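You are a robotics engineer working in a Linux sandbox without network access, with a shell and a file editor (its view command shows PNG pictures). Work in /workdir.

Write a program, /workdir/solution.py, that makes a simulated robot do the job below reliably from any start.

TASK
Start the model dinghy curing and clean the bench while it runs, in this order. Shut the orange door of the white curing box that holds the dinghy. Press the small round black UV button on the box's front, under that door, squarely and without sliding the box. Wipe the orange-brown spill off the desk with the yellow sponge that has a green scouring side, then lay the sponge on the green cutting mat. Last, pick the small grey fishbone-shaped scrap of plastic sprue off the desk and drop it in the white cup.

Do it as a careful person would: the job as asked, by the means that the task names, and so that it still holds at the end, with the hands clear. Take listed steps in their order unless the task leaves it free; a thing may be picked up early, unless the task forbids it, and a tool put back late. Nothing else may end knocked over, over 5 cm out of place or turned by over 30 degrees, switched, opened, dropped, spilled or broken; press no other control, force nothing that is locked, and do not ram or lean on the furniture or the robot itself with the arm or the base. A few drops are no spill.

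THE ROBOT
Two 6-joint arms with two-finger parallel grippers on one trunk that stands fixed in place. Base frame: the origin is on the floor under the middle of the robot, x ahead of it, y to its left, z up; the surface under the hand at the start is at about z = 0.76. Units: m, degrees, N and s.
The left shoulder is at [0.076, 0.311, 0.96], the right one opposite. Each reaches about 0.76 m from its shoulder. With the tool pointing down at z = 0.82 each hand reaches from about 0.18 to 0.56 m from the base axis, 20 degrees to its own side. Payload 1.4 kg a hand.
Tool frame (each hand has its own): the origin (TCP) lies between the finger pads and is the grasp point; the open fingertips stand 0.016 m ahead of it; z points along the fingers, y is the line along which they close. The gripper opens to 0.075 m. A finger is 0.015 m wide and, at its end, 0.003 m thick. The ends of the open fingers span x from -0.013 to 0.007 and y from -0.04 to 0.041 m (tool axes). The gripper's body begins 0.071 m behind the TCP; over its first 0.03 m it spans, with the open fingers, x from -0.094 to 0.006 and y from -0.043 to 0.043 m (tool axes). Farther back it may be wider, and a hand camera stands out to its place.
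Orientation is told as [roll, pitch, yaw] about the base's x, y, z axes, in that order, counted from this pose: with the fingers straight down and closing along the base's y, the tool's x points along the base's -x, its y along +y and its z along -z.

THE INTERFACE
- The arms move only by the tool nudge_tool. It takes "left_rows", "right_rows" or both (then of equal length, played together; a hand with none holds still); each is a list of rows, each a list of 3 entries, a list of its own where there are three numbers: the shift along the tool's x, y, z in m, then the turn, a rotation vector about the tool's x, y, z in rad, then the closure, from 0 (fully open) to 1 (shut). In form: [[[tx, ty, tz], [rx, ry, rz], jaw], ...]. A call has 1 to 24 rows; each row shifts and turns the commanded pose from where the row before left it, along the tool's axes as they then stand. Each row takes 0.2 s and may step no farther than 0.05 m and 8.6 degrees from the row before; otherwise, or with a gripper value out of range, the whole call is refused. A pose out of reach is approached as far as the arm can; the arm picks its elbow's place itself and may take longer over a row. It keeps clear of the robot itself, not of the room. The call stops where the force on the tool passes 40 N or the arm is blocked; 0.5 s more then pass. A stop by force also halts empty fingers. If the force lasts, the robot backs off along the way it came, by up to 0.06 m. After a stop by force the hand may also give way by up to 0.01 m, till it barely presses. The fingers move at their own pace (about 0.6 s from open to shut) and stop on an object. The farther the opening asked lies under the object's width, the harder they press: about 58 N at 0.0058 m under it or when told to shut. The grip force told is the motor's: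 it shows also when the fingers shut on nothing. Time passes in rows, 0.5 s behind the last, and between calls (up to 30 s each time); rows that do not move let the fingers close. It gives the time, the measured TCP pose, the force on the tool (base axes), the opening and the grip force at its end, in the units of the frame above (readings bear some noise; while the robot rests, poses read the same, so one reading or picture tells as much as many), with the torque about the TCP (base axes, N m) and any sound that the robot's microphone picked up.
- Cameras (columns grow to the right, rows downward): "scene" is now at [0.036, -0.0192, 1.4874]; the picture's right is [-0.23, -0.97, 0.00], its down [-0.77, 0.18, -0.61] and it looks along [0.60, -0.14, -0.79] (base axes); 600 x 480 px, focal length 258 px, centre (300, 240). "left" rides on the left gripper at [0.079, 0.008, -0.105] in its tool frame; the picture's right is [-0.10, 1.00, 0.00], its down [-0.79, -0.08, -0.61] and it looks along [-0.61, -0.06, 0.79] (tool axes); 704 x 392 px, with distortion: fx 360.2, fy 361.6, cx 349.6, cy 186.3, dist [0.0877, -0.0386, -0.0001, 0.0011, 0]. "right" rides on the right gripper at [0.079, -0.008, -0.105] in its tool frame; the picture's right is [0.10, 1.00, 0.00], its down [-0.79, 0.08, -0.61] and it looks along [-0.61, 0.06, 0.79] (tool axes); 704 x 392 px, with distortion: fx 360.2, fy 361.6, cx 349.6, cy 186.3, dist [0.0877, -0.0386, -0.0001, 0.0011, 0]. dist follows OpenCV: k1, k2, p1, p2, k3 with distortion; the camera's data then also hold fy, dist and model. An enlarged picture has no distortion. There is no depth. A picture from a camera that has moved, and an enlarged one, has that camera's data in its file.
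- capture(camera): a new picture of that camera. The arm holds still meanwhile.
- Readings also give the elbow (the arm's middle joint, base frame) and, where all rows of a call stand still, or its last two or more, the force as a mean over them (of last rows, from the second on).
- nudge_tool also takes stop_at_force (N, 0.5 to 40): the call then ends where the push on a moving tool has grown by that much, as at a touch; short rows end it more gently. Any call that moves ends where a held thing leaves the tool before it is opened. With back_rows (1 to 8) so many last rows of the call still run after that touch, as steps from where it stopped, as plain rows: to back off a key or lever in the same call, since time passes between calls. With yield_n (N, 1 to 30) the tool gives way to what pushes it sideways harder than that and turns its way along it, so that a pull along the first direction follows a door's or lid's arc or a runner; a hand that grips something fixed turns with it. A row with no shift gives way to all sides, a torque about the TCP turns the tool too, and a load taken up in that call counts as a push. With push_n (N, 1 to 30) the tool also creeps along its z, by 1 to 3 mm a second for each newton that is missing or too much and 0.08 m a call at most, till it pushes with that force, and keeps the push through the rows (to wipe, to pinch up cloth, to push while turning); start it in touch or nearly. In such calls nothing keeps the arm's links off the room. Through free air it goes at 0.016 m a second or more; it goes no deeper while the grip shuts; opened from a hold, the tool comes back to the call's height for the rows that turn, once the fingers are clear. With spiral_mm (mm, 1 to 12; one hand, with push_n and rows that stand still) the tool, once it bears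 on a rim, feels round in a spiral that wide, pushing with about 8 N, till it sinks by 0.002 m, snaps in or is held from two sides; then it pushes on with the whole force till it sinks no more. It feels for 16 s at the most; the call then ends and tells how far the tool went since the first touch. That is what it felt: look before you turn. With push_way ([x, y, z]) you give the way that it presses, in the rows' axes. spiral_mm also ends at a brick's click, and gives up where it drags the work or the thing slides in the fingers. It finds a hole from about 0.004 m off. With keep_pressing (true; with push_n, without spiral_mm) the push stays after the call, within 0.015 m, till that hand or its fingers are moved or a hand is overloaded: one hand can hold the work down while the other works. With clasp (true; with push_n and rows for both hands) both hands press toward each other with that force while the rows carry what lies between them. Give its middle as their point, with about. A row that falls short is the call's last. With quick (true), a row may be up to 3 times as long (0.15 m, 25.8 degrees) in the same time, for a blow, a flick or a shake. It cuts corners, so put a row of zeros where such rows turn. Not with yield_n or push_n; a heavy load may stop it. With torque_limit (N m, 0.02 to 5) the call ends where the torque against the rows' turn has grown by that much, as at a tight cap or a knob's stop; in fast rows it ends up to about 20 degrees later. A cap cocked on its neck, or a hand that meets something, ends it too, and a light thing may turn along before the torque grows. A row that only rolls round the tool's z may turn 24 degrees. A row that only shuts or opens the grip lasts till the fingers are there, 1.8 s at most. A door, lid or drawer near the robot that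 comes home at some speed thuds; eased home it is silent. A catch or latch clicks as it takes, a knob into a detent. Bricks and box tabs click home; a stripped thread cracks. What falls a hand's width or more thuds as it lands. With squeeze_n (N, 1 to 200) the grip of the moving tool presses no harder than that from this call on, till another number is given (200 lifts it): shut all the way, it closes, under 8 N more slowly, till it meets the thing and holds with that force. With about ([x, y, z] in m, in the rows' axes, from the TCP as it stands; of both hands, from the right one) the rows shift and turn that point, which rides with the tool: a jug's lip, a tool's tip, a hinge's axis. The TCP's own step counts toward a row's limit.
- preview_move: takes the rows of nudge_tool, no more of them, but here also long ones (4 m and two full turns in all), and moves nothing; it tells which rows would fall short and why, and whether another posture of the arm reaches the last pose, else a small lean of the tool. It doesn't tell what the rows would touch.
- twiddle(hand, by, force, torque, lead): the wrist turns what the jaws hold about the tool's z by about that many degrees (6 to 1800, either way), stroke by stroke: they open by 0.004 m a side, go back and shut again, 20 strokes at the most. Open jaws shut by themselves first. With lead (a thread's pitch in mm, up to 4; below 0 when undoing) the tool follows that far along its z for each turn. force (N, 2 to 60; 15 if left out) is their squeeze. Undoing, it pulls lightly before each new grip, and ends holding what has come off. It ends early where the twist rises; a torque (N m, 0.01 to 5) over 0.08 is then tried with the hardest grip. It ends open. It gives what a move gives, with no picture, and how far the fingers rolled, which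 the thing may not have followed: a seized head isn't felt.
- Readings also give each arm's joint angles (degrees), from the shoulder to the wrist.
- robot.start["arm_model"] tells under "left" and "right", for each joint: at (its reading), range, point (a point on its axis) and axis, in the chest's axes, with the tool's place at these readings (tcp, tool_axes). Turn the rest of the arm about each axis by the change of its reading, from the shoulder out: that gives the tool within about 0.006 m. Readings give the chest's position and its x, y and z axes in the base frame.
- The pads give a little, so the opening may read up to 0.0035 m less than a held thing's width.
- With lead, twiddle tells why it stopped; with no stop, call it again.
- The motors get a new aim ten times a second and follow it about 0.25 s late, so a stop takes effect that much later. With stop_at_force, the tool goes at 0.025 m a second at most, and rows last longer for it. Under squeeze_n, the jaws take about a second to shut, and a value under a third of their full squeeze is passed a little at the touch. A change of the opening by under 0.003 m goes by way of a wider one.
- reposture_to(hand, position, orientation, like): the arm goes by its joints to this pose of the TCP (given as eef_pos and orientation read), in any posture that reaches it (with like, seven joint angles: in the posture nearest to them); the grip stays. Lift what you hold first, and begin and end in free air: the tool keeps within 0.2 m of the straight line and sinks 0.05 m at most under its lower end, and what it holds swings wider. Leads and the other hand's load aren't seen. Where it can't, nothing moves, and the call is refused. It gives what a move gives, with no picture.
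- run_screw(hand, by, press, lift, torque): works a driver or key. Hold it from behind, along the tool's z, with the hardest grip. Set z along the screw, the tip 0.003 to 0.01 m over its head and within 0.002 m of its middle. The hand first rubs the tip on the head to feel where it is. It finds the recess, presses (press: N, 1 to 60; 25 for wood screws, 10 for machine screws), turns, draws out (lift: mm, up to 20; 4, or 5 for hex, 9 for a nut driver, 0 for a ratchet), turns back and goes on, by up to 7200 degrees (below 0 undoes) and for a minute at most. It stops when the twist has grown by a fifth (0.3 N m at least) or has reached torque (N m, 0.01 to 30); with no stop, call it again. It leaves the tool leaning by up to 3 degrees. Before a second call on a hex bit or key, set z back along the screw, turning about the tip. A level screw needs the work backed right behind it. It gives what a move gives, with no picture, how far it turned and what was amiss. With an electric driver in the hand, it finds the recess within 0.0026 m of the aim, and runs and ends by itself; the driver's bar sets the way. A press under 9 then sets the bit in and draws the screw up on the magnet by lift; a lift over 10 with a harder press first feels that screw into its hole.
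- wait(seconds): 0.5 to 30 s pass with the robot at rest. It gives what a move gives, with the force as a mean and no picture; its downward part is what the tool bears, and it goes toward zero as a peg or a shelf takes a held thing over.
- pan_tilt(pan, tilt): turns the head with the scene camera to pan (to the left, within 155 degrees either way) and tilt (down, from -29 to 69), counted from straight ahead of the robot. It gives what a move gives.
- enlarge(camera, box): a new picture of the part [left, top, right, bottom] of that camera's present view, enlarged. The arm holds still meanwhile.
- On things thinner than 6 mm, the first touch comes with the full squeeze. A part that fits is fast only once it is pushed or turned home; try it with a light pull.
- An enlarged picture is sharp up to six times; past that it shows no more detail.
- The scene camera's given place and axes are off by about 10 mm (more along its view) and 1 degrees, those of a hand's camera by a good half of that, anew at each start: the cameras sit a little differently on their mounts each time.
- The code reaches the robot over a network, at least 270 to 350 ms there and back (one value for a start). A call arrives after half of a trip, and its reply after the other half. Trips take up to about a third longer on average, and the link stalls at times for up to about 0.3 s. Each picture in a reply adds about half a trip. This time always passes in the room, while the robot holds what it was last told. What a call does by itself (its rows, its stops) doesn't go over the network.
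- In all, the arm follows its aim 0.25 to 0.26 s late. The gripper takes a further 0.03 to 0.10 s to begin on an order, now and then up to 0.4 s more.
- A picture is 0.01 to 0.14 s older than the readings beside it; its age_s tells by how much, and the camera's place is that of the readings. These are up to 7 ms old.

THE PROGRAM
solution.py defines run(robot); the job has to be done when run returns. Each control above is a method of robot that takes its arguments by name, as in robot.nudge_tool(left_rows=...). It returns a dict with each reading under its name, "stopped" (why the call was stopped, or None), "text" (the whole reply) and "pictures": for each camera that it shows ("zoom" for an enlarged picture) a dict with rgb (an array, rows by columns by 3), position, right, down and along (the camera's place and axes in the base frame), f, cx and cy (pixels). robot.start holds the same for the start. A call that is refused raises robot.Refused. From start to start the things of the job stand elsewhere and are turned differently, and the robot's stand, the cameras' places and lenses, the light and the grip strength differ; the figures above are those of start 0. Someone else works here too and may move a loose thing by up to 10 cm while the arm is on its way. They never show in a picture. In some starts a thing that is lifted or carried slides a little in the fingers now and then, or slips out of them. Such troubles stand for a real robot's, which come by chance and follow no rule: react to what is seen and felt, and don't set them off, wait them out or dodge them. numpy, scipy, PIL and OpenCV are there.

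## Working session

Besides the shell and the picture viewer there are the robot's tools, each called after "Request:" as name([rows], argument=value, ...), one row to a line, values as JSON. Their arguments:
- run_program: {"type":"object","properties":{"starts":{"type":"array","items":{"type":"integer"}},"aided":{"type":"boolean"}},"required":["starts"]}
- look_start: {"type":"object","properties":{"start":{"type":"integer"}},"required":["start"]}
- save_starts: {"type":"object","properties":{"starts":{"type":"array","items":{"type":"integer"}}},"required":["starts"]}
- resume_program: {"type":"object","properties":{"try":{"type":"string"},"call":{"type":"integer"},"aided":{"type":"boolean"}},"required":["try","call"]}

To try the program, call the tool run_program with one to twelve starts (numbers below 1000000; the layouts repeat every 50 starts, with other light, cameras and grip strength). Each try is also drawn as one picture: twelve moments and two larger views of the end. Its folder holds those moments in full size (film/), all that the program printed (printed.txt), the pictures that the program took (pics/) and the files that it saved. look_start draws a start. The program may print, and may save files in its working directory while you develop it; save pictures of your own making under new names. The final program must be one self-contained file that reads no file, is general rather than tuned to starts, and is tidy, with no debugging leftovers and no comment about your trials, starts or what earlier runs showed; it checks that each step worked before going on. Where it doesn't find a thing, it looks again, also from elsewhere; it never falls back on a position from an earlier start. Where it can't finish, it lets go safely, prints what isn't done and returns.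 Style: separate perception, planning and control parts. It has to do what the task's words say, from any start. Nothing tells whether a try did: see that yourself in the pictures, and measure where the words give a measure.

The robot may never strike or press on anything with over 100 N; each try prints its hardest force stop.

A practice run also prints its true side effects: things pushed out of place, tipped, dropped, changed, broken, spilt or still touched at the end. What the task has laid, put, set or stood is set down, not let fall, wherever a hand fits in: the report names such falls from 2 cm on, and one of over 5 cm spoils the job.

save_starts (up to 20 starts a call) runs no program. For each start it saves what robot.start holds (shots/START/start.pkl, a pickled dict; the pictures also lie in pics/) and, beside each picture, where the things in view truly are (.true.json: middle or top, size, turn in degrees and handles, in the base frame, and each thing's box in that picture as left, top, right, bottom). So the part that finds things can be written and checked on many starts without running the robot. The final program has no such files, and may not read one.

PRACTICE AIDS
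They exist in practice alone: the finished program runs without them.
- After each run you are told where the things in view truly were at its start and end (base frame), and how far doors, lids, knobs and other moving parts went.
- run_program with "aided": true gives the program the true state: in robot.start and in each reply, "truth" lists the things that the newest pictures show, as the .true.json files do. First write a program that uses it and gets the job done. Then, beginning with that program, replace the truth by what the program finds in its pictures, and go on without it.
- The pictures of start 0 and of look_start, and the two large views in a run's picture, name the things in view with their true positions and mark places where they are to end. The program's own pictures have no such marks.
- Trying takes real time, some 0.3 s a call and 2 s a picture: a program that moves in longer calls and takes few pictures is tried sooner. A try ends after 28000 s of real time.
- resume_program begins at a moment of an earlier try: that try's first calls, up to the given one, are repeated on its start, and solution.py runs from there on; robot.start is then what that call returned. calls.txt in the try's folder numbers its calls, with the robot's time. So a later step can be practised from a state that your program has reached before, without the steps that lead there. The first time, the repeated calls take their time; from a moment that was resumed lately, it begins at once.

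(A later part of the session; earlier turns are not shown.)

View /workdir/dev/m0.png

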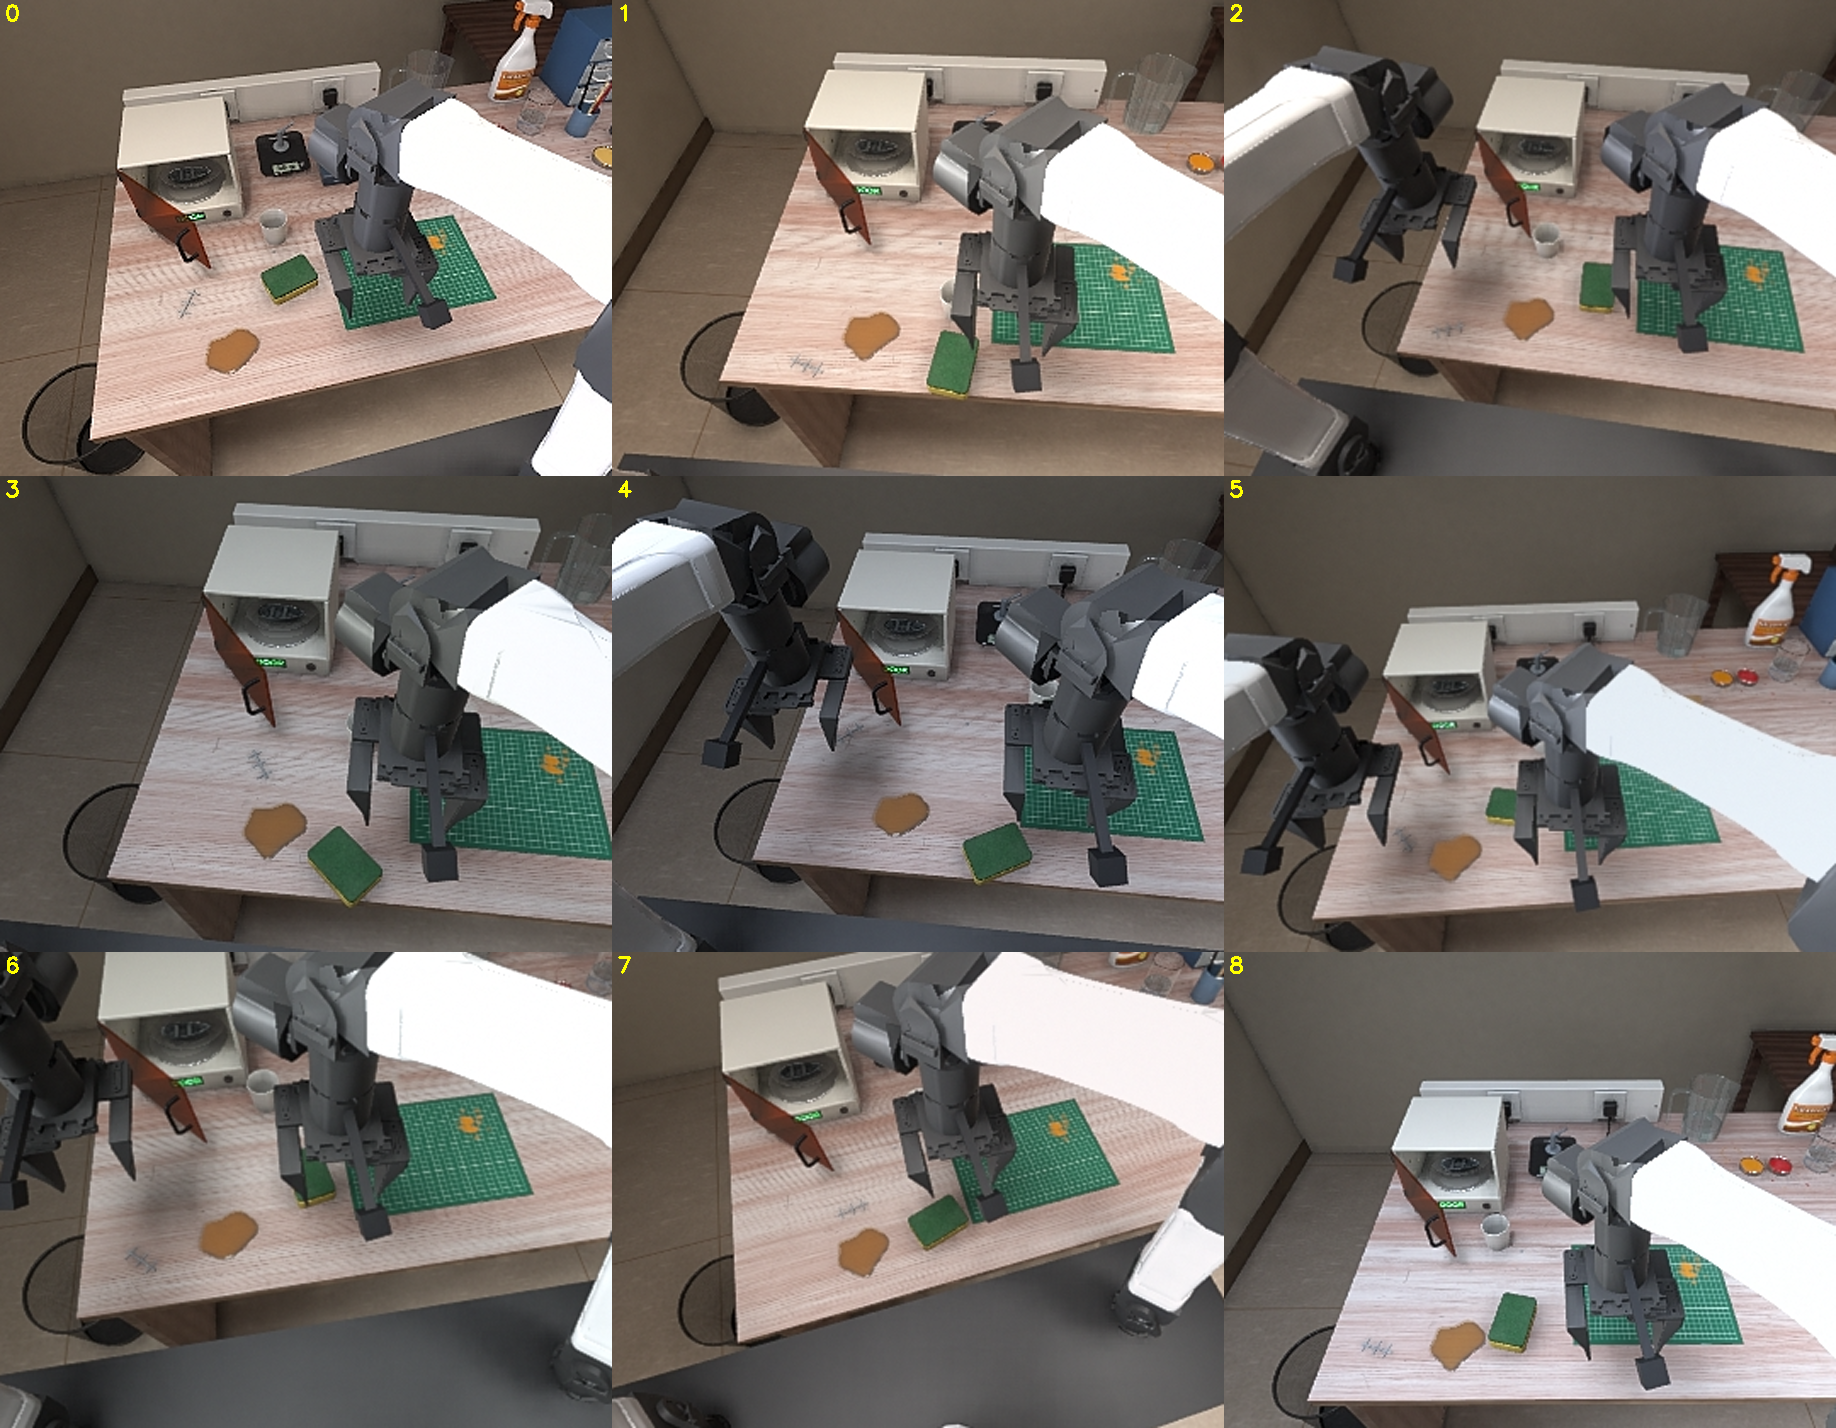

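View /workdir/dev/m2.png

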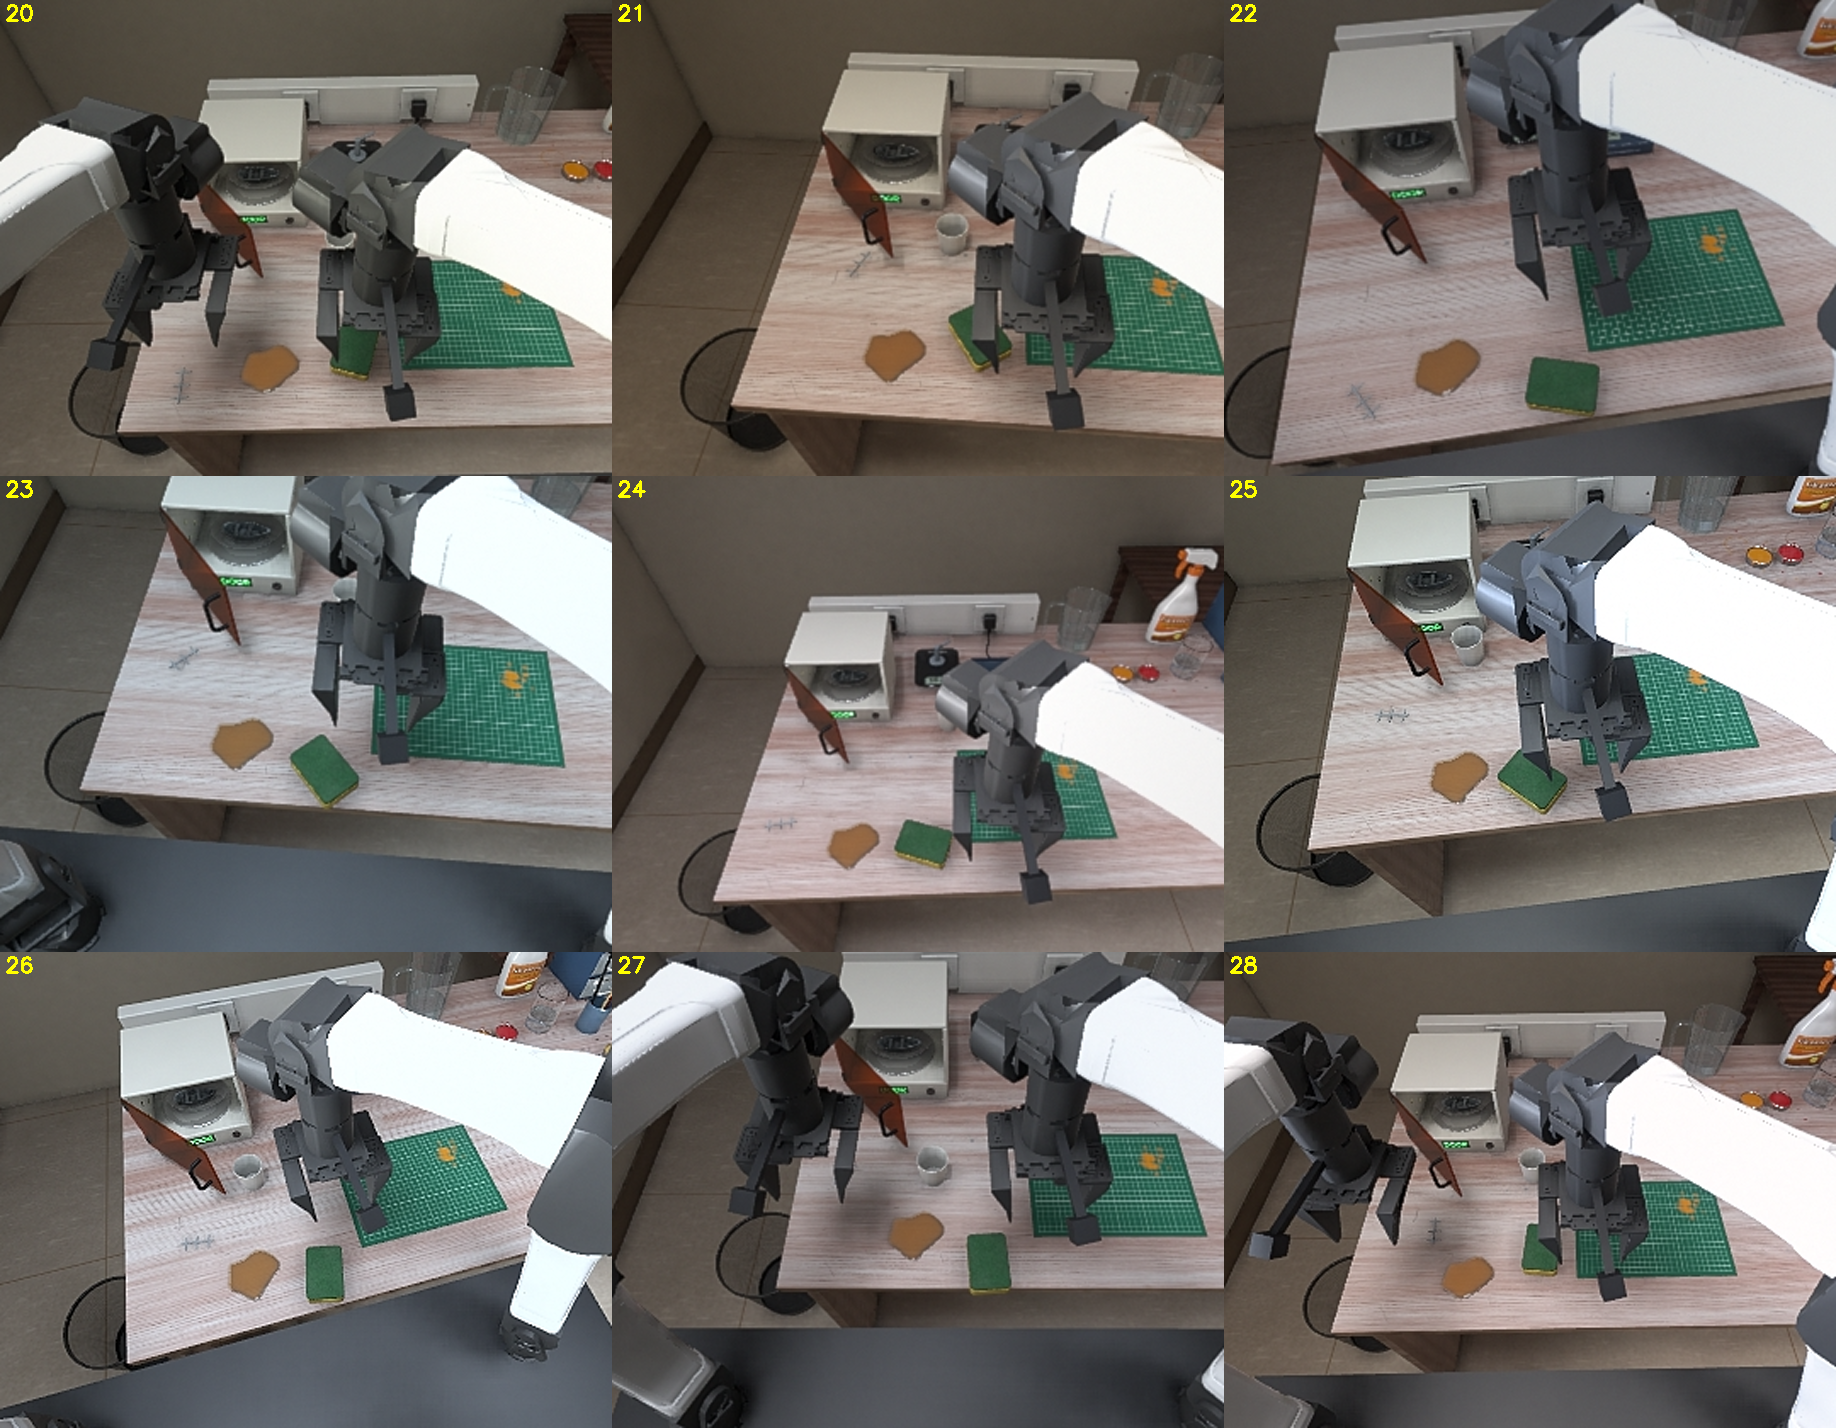

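```bash
cd /workdir; cat shots/17/pics/*.true.json; echo; python3 - <<'E'
import pickle,numpy as np,cv2
ims=[]
for s in [2,4,5,6,17,20]:
    d=pickle.load(open(f'shots/{s}/start.pkl','rb'))
    ims.append(np.hstack([d['pictures']['left']['rgb'],d['pictures']['right']['rgb']]))
cv2.imwrite('dev/h.png',np.vstack(ims[:4])[...,::-1])
E
```

```text
{"time_s": 0.0, "things": [{"name": "curing box door", "centre": [0.516, 0.254, 0.881], "handles": [[0.441, 0.228, 0.88]], "moves": "turns", "axis": [0.0, 0.0, -1.0], "pivot": [0.597, 0.321, 0.86], "now": 50.0, "shut_open": [0.0, 110.0], "box": [258, 179, 412, 340]}, {"name": "sponge", "centre": [0.254, 0.049, 0.776], "corners": [[0.306, 0.035, 0.763], [0.247, 0.102, 0.763], [0.202, 0.063, 0.777], [0.261, -0.004, 0.789]], "top_z": 0.792, "box": [-8, -26, 132, 41]}, {"name": "work mat", "top": [0.4, -0.18, 0.763], "size": [0.26, 0.18], "yaw": -90.0}, {"name": "scrap sprue", "centre": [0.234, 0.274, 0.762], "size": [0.06, 0.026, 0.004], "yaw": -22.0, "tilt": 2, "foot_top_z": [0.76, 0.764]}, {"name": "mixing cup", "centre": [0.564, -0.035, 0.79], "size": [0.056, 0.053, 0.06], "yaw": -103.0, "tilt": 0, "foot_top_z": [0.76, 0.82], "box": [84, 223, 152, 283]}, {"name": "work mat", "centre": [0.4, -0.18, 0.761], "size": [0.3, 0.22, 0.003], "yaw": -90.0, "tilt": 0, "foot_top_z": [0.76, 0.763], "box": [-30, 13, 120, 211]}, {"name": "resin dinghy", "centre": [0.69, 0.22, 0.823], "size": [0.09, 0.04, 0.018], "yaw": -90.0, "tilt": 0, "foot_top_z": [0.814, 0.832], "box": [296, 318, 336, 336]}, {"name": "curing box", "centre": [0.69, 0.22, 0.855], "size": [0.2, 0.18, 0.19], "yaw": -90.0, "tilt": 0, "foot_top_z": [0.76, 0.95], "box": [240, 244, 400, 393]}]}{"time_s": 0.0, "things": [{"name": "curing box door", "centre": [0.516, 0.254, 0.881], "handles":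 [[0.441, 0.228, 0.88]], "moves": "turns", "axis": [0.0, 0.0, -1.0], "pivot": [0.597, 0.321, 0.86], "now": 50.0, "shut_open": [0.0, 110.0], "box": [538, 210, 650, 399]}, {"name": "sponge", "centre": [0.254, 0.049, 0.776], "corners": [[0.306, 0.035, 0.763], [0.247, 0.102, 0.763], [0.202, 0.063, 0.777], [0.261, -0.004, 0.789]], "top_z": 0.792, "box": [384, -23, 524, 73]}, {"name": "work mat", "top": [0.4, -0.18, 0.763], "size": [0.26, 0.18], "yaw": -90.0}, {"name": "scrap sprue", "centre": [0.234, 0.274, 0.762], "size": [0.06, 0.026, 0.004], "yaw": -22.0, "tilt": 2, "foot_top_z": [0.76, 0.764], "box": [678, -26, 732, 30]}, {"name": "mixing cup", "centre": [0.564, -0.035, 0.79], "size": [0.056, 0.053, 0.06], "yaw": -103.0, "tilt": 0, "foot_top_z": [0.76, 0.82], "box": [307, 225, 351, 285]}, {"name": "work mat", "centre": [0.4, -0.18, 0.761], "size": [0.3, 0.22, 0.003], "yaw": -90.0, "tilt": 0, "foot_top_z": [0.76, 0.763], "box": [7, 0, 353, 211]}, {"name": "resin dinghy", "centre": [0.69, 0.22, 0.823], "size": [0.09, 0.04, 0.018], "yaw": -90.0, "tilt": 0, "foot_top_z": [0.814, 0.832]}, {"name": "curing box", "centre": [0.69, 0.22, 0.855], "size": [0.2, 0.18, 0.19], "yaw": -90.0, "tilt": 0, "foot_top_z": [0.76, 0.95], "box": [410, 261, 642, 398]}]}{"time_s": 0.0, "things": [{"name": "curing box door", "centre": [0.516, 0.254, 0.881], "handles": [[0.441, 0.228, 0.88]], "moves": "turns", "axis": [0.0, 0.0, -1.0], "pivot": [0.597, 0.321, 0.86], "now": 50.0, "shut_open": [0.0, 110.0], "box": [217, 162, 255, 237]}, {"name": "sponge", "centre": [0.254, 0.049, 0.776], "corners": [[0.306, 0.035, 0.763], [0.247, 0.102, 0.763], [0.202, 0.063, 0.777], [0.261, -0.004, 0.789]], "top_z": 0.792, "box": [272, 289, 313, 329]}, {"name": "work mat", "top": [0.4, -0.18, 0.763], "size": [0.26, 0.18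], "yaw": -90.0}, {"name": "scrap sprue", "centre": [0.234, 0.274, 0.762], "size": [0.06, 0.026, 0.004], "yaw": -22.0, "tilt": 2, "foot_top_z": [0.76, 0.764], "box": [200, 297, 218, 316]}, {"name": "mixing cup", "centre": [0.564, -0.035, 0.79], "size": [0.056, 0.053, 0.06], "yaw": -103.0, "tilt": 0, "foot_top_z": [0.76, 0.82]}, {"name": "work mat", "centre": [0.4, -0.18, 0.761], "size": [0.3, 0.22, 0.003], "yaw": -90.0, "tilt": 0, "foot_top_z": [0.76, 0.763], "box": [323, 243, 433, 317]}, {"name": "resin dinghy", "centre": [0.69, 0.22, 0.823], "size": [0.09, 0.04, 0.018], "yaw": -90.0, "tilt": 0, "foot_top_z": [0.814, 0.832], "box": [249, 170, 275, 180]}, {"name": "curing box", "centre": [0.69, 0.22, 0.855], "size": [0.2, 0.18, 0.19], "yaw": -90.0, "tilt": 0, "foot_top_z": [0.76, 0.95], "box": [218, 125, 295, 210]}]}
```

View /workdir/dev/h.png

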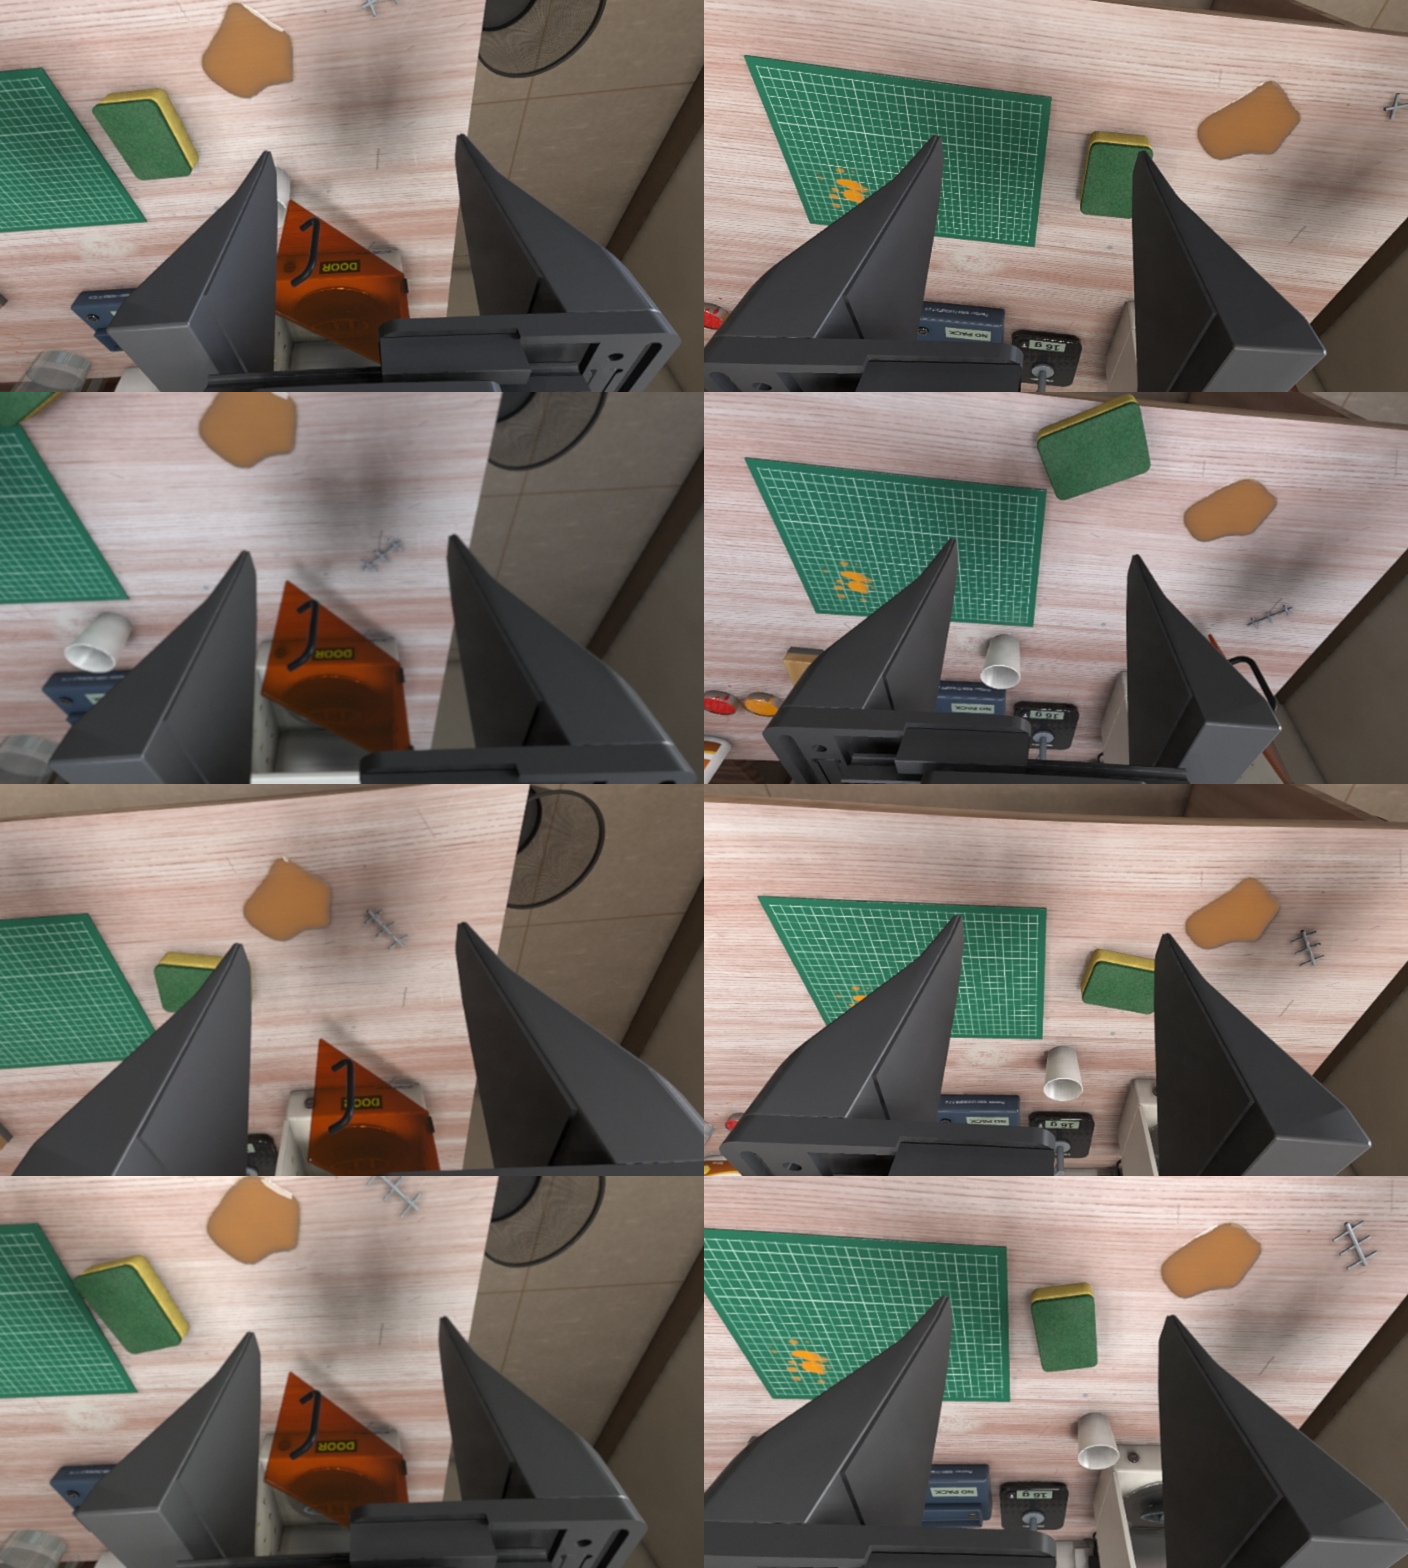

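```bash
cd /workdir; cat > dev/base0.py <<'E'
import numpy as np, cv2, pickle, json, time
from scipy.spatial.transform import Rotation as Rot
R0=np.array([[-1.,0,0],[0,1,0],[0,0,-1]])
def rpy2R(o): return Rot.from_euler('xyz',o,degrees=True).as_matrix()@R0
def R2rpy(R): return Rot.from_matrix(R@R0.T).as_euler('xyz',degrees=True)
def pose(r,h): return np.array(r[h+'_eef_pos']), rpy2R(r[h+'_orientation'])
def rows_to(p,R,p1,R1,jaw,step=0.04,ang=7.5):
    rv=Rot.from_matrix(R.T@R1).as_rotvec()
    n=int(max(1,np.ceil(np.linalg.norm(p1-p)/step),np.ceil(np.degrees(np.linalg.norm(rv))/ang)))
    rows=[];Rk=R
    for k in range(n):
        rows.append([list(map(float,Rk.T@(p1-p)/n)),list(map(float,rv/n)),float(jaw)])
        Rk=Rk@Rot.from_rotvec(rv/n).as_matrix()
    return rows
def proj(c,P):
    d=np.asarray(P)-c['position']; z=d@c['along']
    return c['cx']+c['f']*(d@c['right'])/z, c['cy']+c['f']*(d@c['down'])/z
E
cat dev/base0.py > solution.py; cat >> solution.py <<'E'
def run(robot):
    r=robot.start
    T={t['name']:t for t in r['truth']} if isinstance(r['truth'],list) else r['truth']
    print(type(r['truth']), r['truth'])
    cmd={h:pose(r,h) for h in ('left','right')}
    def go(h,p,o,jaw=0,**k):
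        R=rpy2R(o); p=np.array(p,float)
        r=robot.nudge_tool(**{h+'_rows':rows_to(*cmd[h],p,R,jaw)},**k)
        cmd[h]=(p,R)
        print(h,'cmd',p,o,'got',r[h+'_eef_pos'],r[h+'_orientation'],'F',r[h+'_force'],r['stopped'],list(r.get('pictures',{})),r['time_s'])
        return r
    r=go('right',[0.25,-0.45,1.05],[0,0,-20]); print(r['text'])
    r=go('left',[0.22,0.5,1.05],[0,0,20])
    for i in range(3):
        r=robot.nudge_tool(right_rows=[[[0,0,0],[0,0,0],0]]); print(r['right_eef_pos'],r['right_orientation'])
    for i in range(6):
        r=robot.nudge_tool(right_rows=[[[0,0,0.002],[0,0,0],0]]); print(r['right_eef_pos'],r['right_orientation'],r['right_force'])
    for i in range(6):
        r=robot.nudge_tool(right_rows=[[[0,0,-0.002],[0,0,0],0]]); print(r['right_eef_pos'],r['right_orientation'],r['right_force'])
    r=robot.pan_tilt(pan=10,tilt=52); print(r['text'], list(r.get('pictures',{})))
    r=robot.capture(camera='scene'); c=r['pictures']['scene']; print(r['text'])
    for n,w in [('curing box door',70),('sponge',45),('scrap sprue',45),('mixing cup',45)]:
        u,v=proj(c,T[n]['centre'])
        r=robot.enlarge(camera='scene',box=[int(u-w),int(v-w*.8),int(u+w),int(v+w*.8)])
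        z=r['pictures']['zoom']; print({a:(b if a!='rgb' else b.shape) for a,b in z.items()})
    print(r['text'])
    r=robot.preview_move(left_rows=rows_to(*cmd['left'],np.array([0.5,0.2,0.82]),rpy2R([0,-60,0]),0,1,180)); print(r['text'], r.keys())
E
```

```text
(no output)
```

Request:
run_program(starts=[25], aided=true)

```text
start 25: the program ran to its end; ended at 24 s after 24 calls; force stops 0; side effects: sponge was laid on the spill, not wiped over it; picture: runs/004_start25/film.png
truly, at the start (base frame, m): curing box door middle [0.616, 0.204, 0.881], turned to 50.0 degrees (shut 0.0, open 110.0); sponge middle [0.365, 0.005, 0.776]; work mat top [0.5, -0.23, 0.763], turned -90.0 degrees; scrap sprue middle [0.526, 0.243, 0.762], turned 82.0 degrees; mixing cup middle [0.642, 0.1, 0.79], turned -75.0 degrees; work mat middle [0.5, -0.23, 0.761], turned -90.0 degrees
truly, at the end (base frame, m): curing box door middle [0.616, 0.204, 0.881], turned to 50.0 degrees (shut 0.0, open 110.0); curing box start button middle [0.698, 0.105, 0.787], slid to -0.0 (shut 0.0, open 0.002); sponge middle [0.365, 0.005, 0.776]; work mat top [0.5, -0.23, 0.763], turned -90.0 degrees; scrap sprue middle [0.526, 0.243, 0.762], turned 82.0 degrees; mixing cup middle [0.642, 0.1, 0.79], turned -75.0 degrees; work mat middle [0.5, -0.23, 0.761], turned -90.0 degrees
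truly, parts that move: curing box door turns from 0 (shut) to 110 (open) degrees: 50 at the start, 50 to 50 on the way, 50 at the end; curing box start button slides from 0 (shut) to 2 (open) mm: -0 at the start, -0 to -0 on the way, -0 at the end
-0.1, 0.3, -13.5] [2.5, -1.3, 1.7]
[0.2558, -0.3243, 1.0274] [-0.1, 0.2, -13.5] [3.1, 0.4, 2.3]
[0.256, -0.3243, 1.0254] [0.0, 0.2, -13.5] [2.6, -0.9, 1.2]
[0.2555, -0.3243, 1.0228] [-0.1, 0.3, -13.5] [3.5, 0.7, 1.7]
[0.255, -0.3243, 1.0231] [-0.1, 0.3, -13.5] [0.8, 1.0, -1.0]
[0.2544, -0.3233, 1.0244] [-0.1, 0.5, -13.4] [-2.0, -0.9, -3.1]
[0.2542, -0.3235, 1.0265] [-0.1, 0.4, -13.4] [-0.4, 0.4, -2.2]
[0.2539, -0.3234, 1.0291] [-0.1, 0.3, -13.4] [-1.3, -0.7, -2.0]
[0.2545, -0.3234, 1.0311] [0.0, 0.1, -13.4] [-2.0, -0.1, -2.1]
[0.2543, -0.3232, 1.0313] [-0.1, 0.2, -13.3] [-0.9, -0.4, -0.8]
time_s: 20.8
left_eef_pos: [0.2248, 0.496, 1.0345]
left_orientation: [0.6, -0.2, 12.8]
left_force: [-1.5, -0.8, -2.5]
left_torque: [0.01, -0.03, 0.0]
left_finger_gap: 0.075
left_grasp_force: 0.1
left_joint angles: [-44.5, 5.2, 0.0, 86.7, 87.7, 90.4, -31.7]
left_elbow: [0.0895, 0.3308, 1.2241]
right_eef_pos: [0.2543, -0.3232, 1.0314]
right_orientation: [-0.1, 0.2, -13.3]
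right_force: [-1.3, -0.4, -2.8]
right_torque: [-0.02, -0.04, 0.01]
right_finger_gap: 0.0749
right_grasp_force: 0.0
right_joint angles: [-8.0, -5.9, 0.0, 98.5, 87.6, 90.1, 5.4]
right_elbow: [0.0546, -0.2992, 1.223]
chest position: [-0.0002, 0.0001, 0.9599]
chest axes: [[1.0, 0.0, 0.0], [0.0, 1.0, 0.0], [0.0, 0.0, 1.0]]
head pan, tilt: [10.0, 52.0] []
taken
{'position': array([0.0372, 0.0146, 1.4876]), 'right': array([ 0.1732, -0.9849,  0.    ]), 'down': array([-0.7757, -0.1364, -0.6162]), 'along': array([ 0.6069,  0.1067, -0.7876]), 'f': 1215.6, 'cx': 424.3, 'cy': 385.7, 'age_s': 0.068, 'rgb': (480, 600, 3)}
{'position': array([0.0372, 0.0146, 1.4876]), 'right': array([ 0.1732, -0.9849,  0.    ]), 'down': array([-0.7757, -0.1364, -0.6162]), 'along': array([ 0.6069,  0.1067, -0.7876]), 'f': 1890.9, 'cx': 140.0, 'cy': -220.0, 'age_s': 0.088, 'rgb': (480, 600, 3)}
{'position': array([0.0372, 0.0146, 1.4876]), 'right': array([ 0.1732, -0.9849,  0.    ]), 'down': array([-0.7757, -0.1364, -0.6162]), 'along': array([ 0.6069,  0.1067, -0.7876]), 'f': 1890.9, 'cx': 600.0, 'cy': 166.7, 'age_s': 0.079, 'rgb': (480, 600, 3)}
{'position': array([0.0372, 0.0146, 1.4876]), 'right': array([ 0.1732, -0.9849,  0.    ]), 'down': array([-0.7757, -0.1364, -0.6162]), 'along': array([ 0.6069,  0.1067, -0.7876]), 'f': 1890.9, 'cx': 260.0, 'cy': 346.7, 'age_s': 0.08, 'rgb': (480, 600, 3)}
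6.67 times; it has an f, cx and cy of its own
every row is in reach dict_keys(['stopped', 'text', 'every row is in reach', 'truth', 'pictures'])
```

```bash
cd /workdir; ls runs/004_start25 runs/004_start25/*/; cat runs/004_start25/printed.txt | cut -c1-400 | head -40; cat runs/004_start25/calls.txt | cut -c1-200; python3 - <<'E'
import cv2,glob,numpy as np
f=sorted(glob.glob('runs/004_start25/pics/*zoom*.png'))
ims=[cv2.imread(x) for x in f]
cv2.imwrite('dev/h.png',np.vstack([np.hstack(ims[:2]),np.hstack(ims[2:4])]))
E
```

```text
runs/004_start25:
calls.txt
film
film.png
pics
printed.txt
solution.py

runs/004_start25/film/:
00_0s.png
01_0s.png
02_6s.png
03_6s.png
04_11s.png
05_11s.png
06_16s.png
07_16s.png
08_21s.png
09_21s.png
10_24s.png
11_24s.png

runs/004_start25/pics/:
000_left.json
000_left.png
000_right.json
000_right.png
000_scene.json
000_scene.png
022_scene.json
022_scene.png
023_zoom.json
023_zoom.png
024_zoom.json
024_zoom.png
025_zoom.json
025_zoom.png
026_zoom.json
026_zoom.png
<class 'list'> [{'name': 'curing box door', 'centre': [0.616, 0.204, 0.881], 'handles': [[0.541, 0.178, 0.88]], 'moves': 'turns', 'axis': [0.0, 0.0, -1.0], 'pivot': [0.697, 0.271, 0.86], 'now': 50.0, 'shut_open': [0.0, 110.0]}, {'name': 'sponge', 'centre': [0.365, 0.005, 0.776], 'corners': [[0.417, 0.018, 0.763], [0.373, 0.058, 0.763], [0.313, -0.008, 0.789], [0.357, -0.048, 0.763]], 'top_z': 0.79
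right cmd [ 0.25 -0.45  1.05] [0, 0, -20] got [0.2583, -0.3244, 1.0329] [0.0, -0.2, -13.6] F [-0.2, 1.2, -0.8] None [] 2.1
time_s: 2.1
left_eef_pos: [0.236, 0.4915, 1.0103]
left_orientation: [0.6, 0.1, 0.3]
left_force: [0.2, 0.1, -1.0]
left_torque: [-0.03, -0.04, -0.01]
left_finger_gap: 0.075
left_grasp_force: 0.0
left_joint angles: [-40.8, 4.2, 0.0, 93.3, 82.1, 90.5, -40.5]
left_elbow: [0.0915, 0.3277, 1.2244]
right_eef_pos: [0.2583, -0.3244, 1.0329]
right_orientation: [0.0, -0.2, -13.6]
right_force: [-0.2, 1.2, -0.8]
right_torque: [-0.06, -0.03, -0.06]
right_finger_gap: 0.0749
right_grasp_force: 0.1
right_joint angles: [-8.2, -5.3, 0.0, 97.5, 87.6, 90.0, 5.3]
right_elbow: [0.0556, -0.3003, 1.2219]
right hand out of reach, approached as far as the arm can: row 7 (row 7: joint 4 at its end (1 is at the shoulder); short by 0.01 m and 1.0 degrees)
right joints allow a turn about the tool's z of: [50.0, -60.0]
chest position: [-0.0002, 0.0001, 0.9599]
chest axes: [[1.0, 0.0, 0.0], [0.0, 1.0, 0.0], [0.0, 0.0, 1.0]]
head pan, tilt: [-6.2, 57.8]
left cmd [0.22 0.5  1.05] [0, 0, 20] got [0.2247, 0.4956, 1.0341] [0.5, -0.1, 12.7] F [-2.0, -2.9, -2.4] None [] 3.6
[0.2584, -0.3245, 1.0328] [0.0, -0.2, -13.6]
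[0.2584, -0.3245, 1.0329] [0.0, -0.2, -13.6]
[0.2583, -0.3246, 1.0329] [0.0, -0.2, -13.6]
[0.2584, -0.3246, 1.0328] [0.0, -0.2, -13.6] [2.9, 0.5, 1.8]
[0.2564, -0.3242, 1.0315] [0.0, 0.1, -13.5] [3.2, -0.7, 2.1]
[0.2561, -0.3238, 1.0292] [-0.1, 0.3, -13.5] [2.5, -1.3, 1.7]
[0.2558, -0.3243, 1.0274] [-0.1, 0.2, -13.5] [3.1, 0.4, 2.3]
[0.256, -0.3243, 1.0254] [0.0, 0.2, -13.5] [2.6, -0.9, 1.2]
[0.2555, -0.3243, 1.0228] [-0.1, 0.3, -13.5] [3.5, 0.7, 1.7]
[0.255, -0.3243, 1.0231] [-0.1, 0.3, -13.5] [0.8, 1.0, -1.0]
[0.2544, -0.3233, 1.0244] [-0.1, 0.5, -13.4] [-2.0, -0.9, -3.1]
[0.2542, -0.3235, 1.0265] [-0.1, 0.4, -13.4] [-0.4, 0.4, -2.2]
[0.2539, -0.3234, 1.0291] [-0.1, 0.3, -13.4] [-1.3, -0.7, -2.0]
[0.2545, -0.3234, 1.0311] [0.0, 0.1, -13.4] [-2.0, -0.1, -2.1]
[0.2543, -0.3232, 1.0313] [-0.1, 0.2, -13.3] [-0.9, -0.4, -0.8]
1 2.1 s nudge_tool
2 3.6 s nudge_tool
3 4.6 s nudge_tool
4 5.7 s nudge_tool
5 6.7 s nudge_tool
6 7.8 s nudge_tool
7 8.8 s nudge_tool
8 9.8 s nudge_tool
9 10.9 s nudge_tool
10 11.9 s nudge_tool
11 13.0 s nudge_tool
12 14.0 s nudge_tool
13 15.1 s nudge_tool
14 16.1 s nudge_tool
15 17.1 s nudge_tool
16 18.2 s nudge_tool
17 19.2 s nudge_tool
18 20.8 s pan_tilt
19 21.1 s capture
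20 21.7 s enlarge
21 22.2 s enlarge
22 22.7 s enlarge
23 23.2 s enlarge
24 23.7 s preview_move
```

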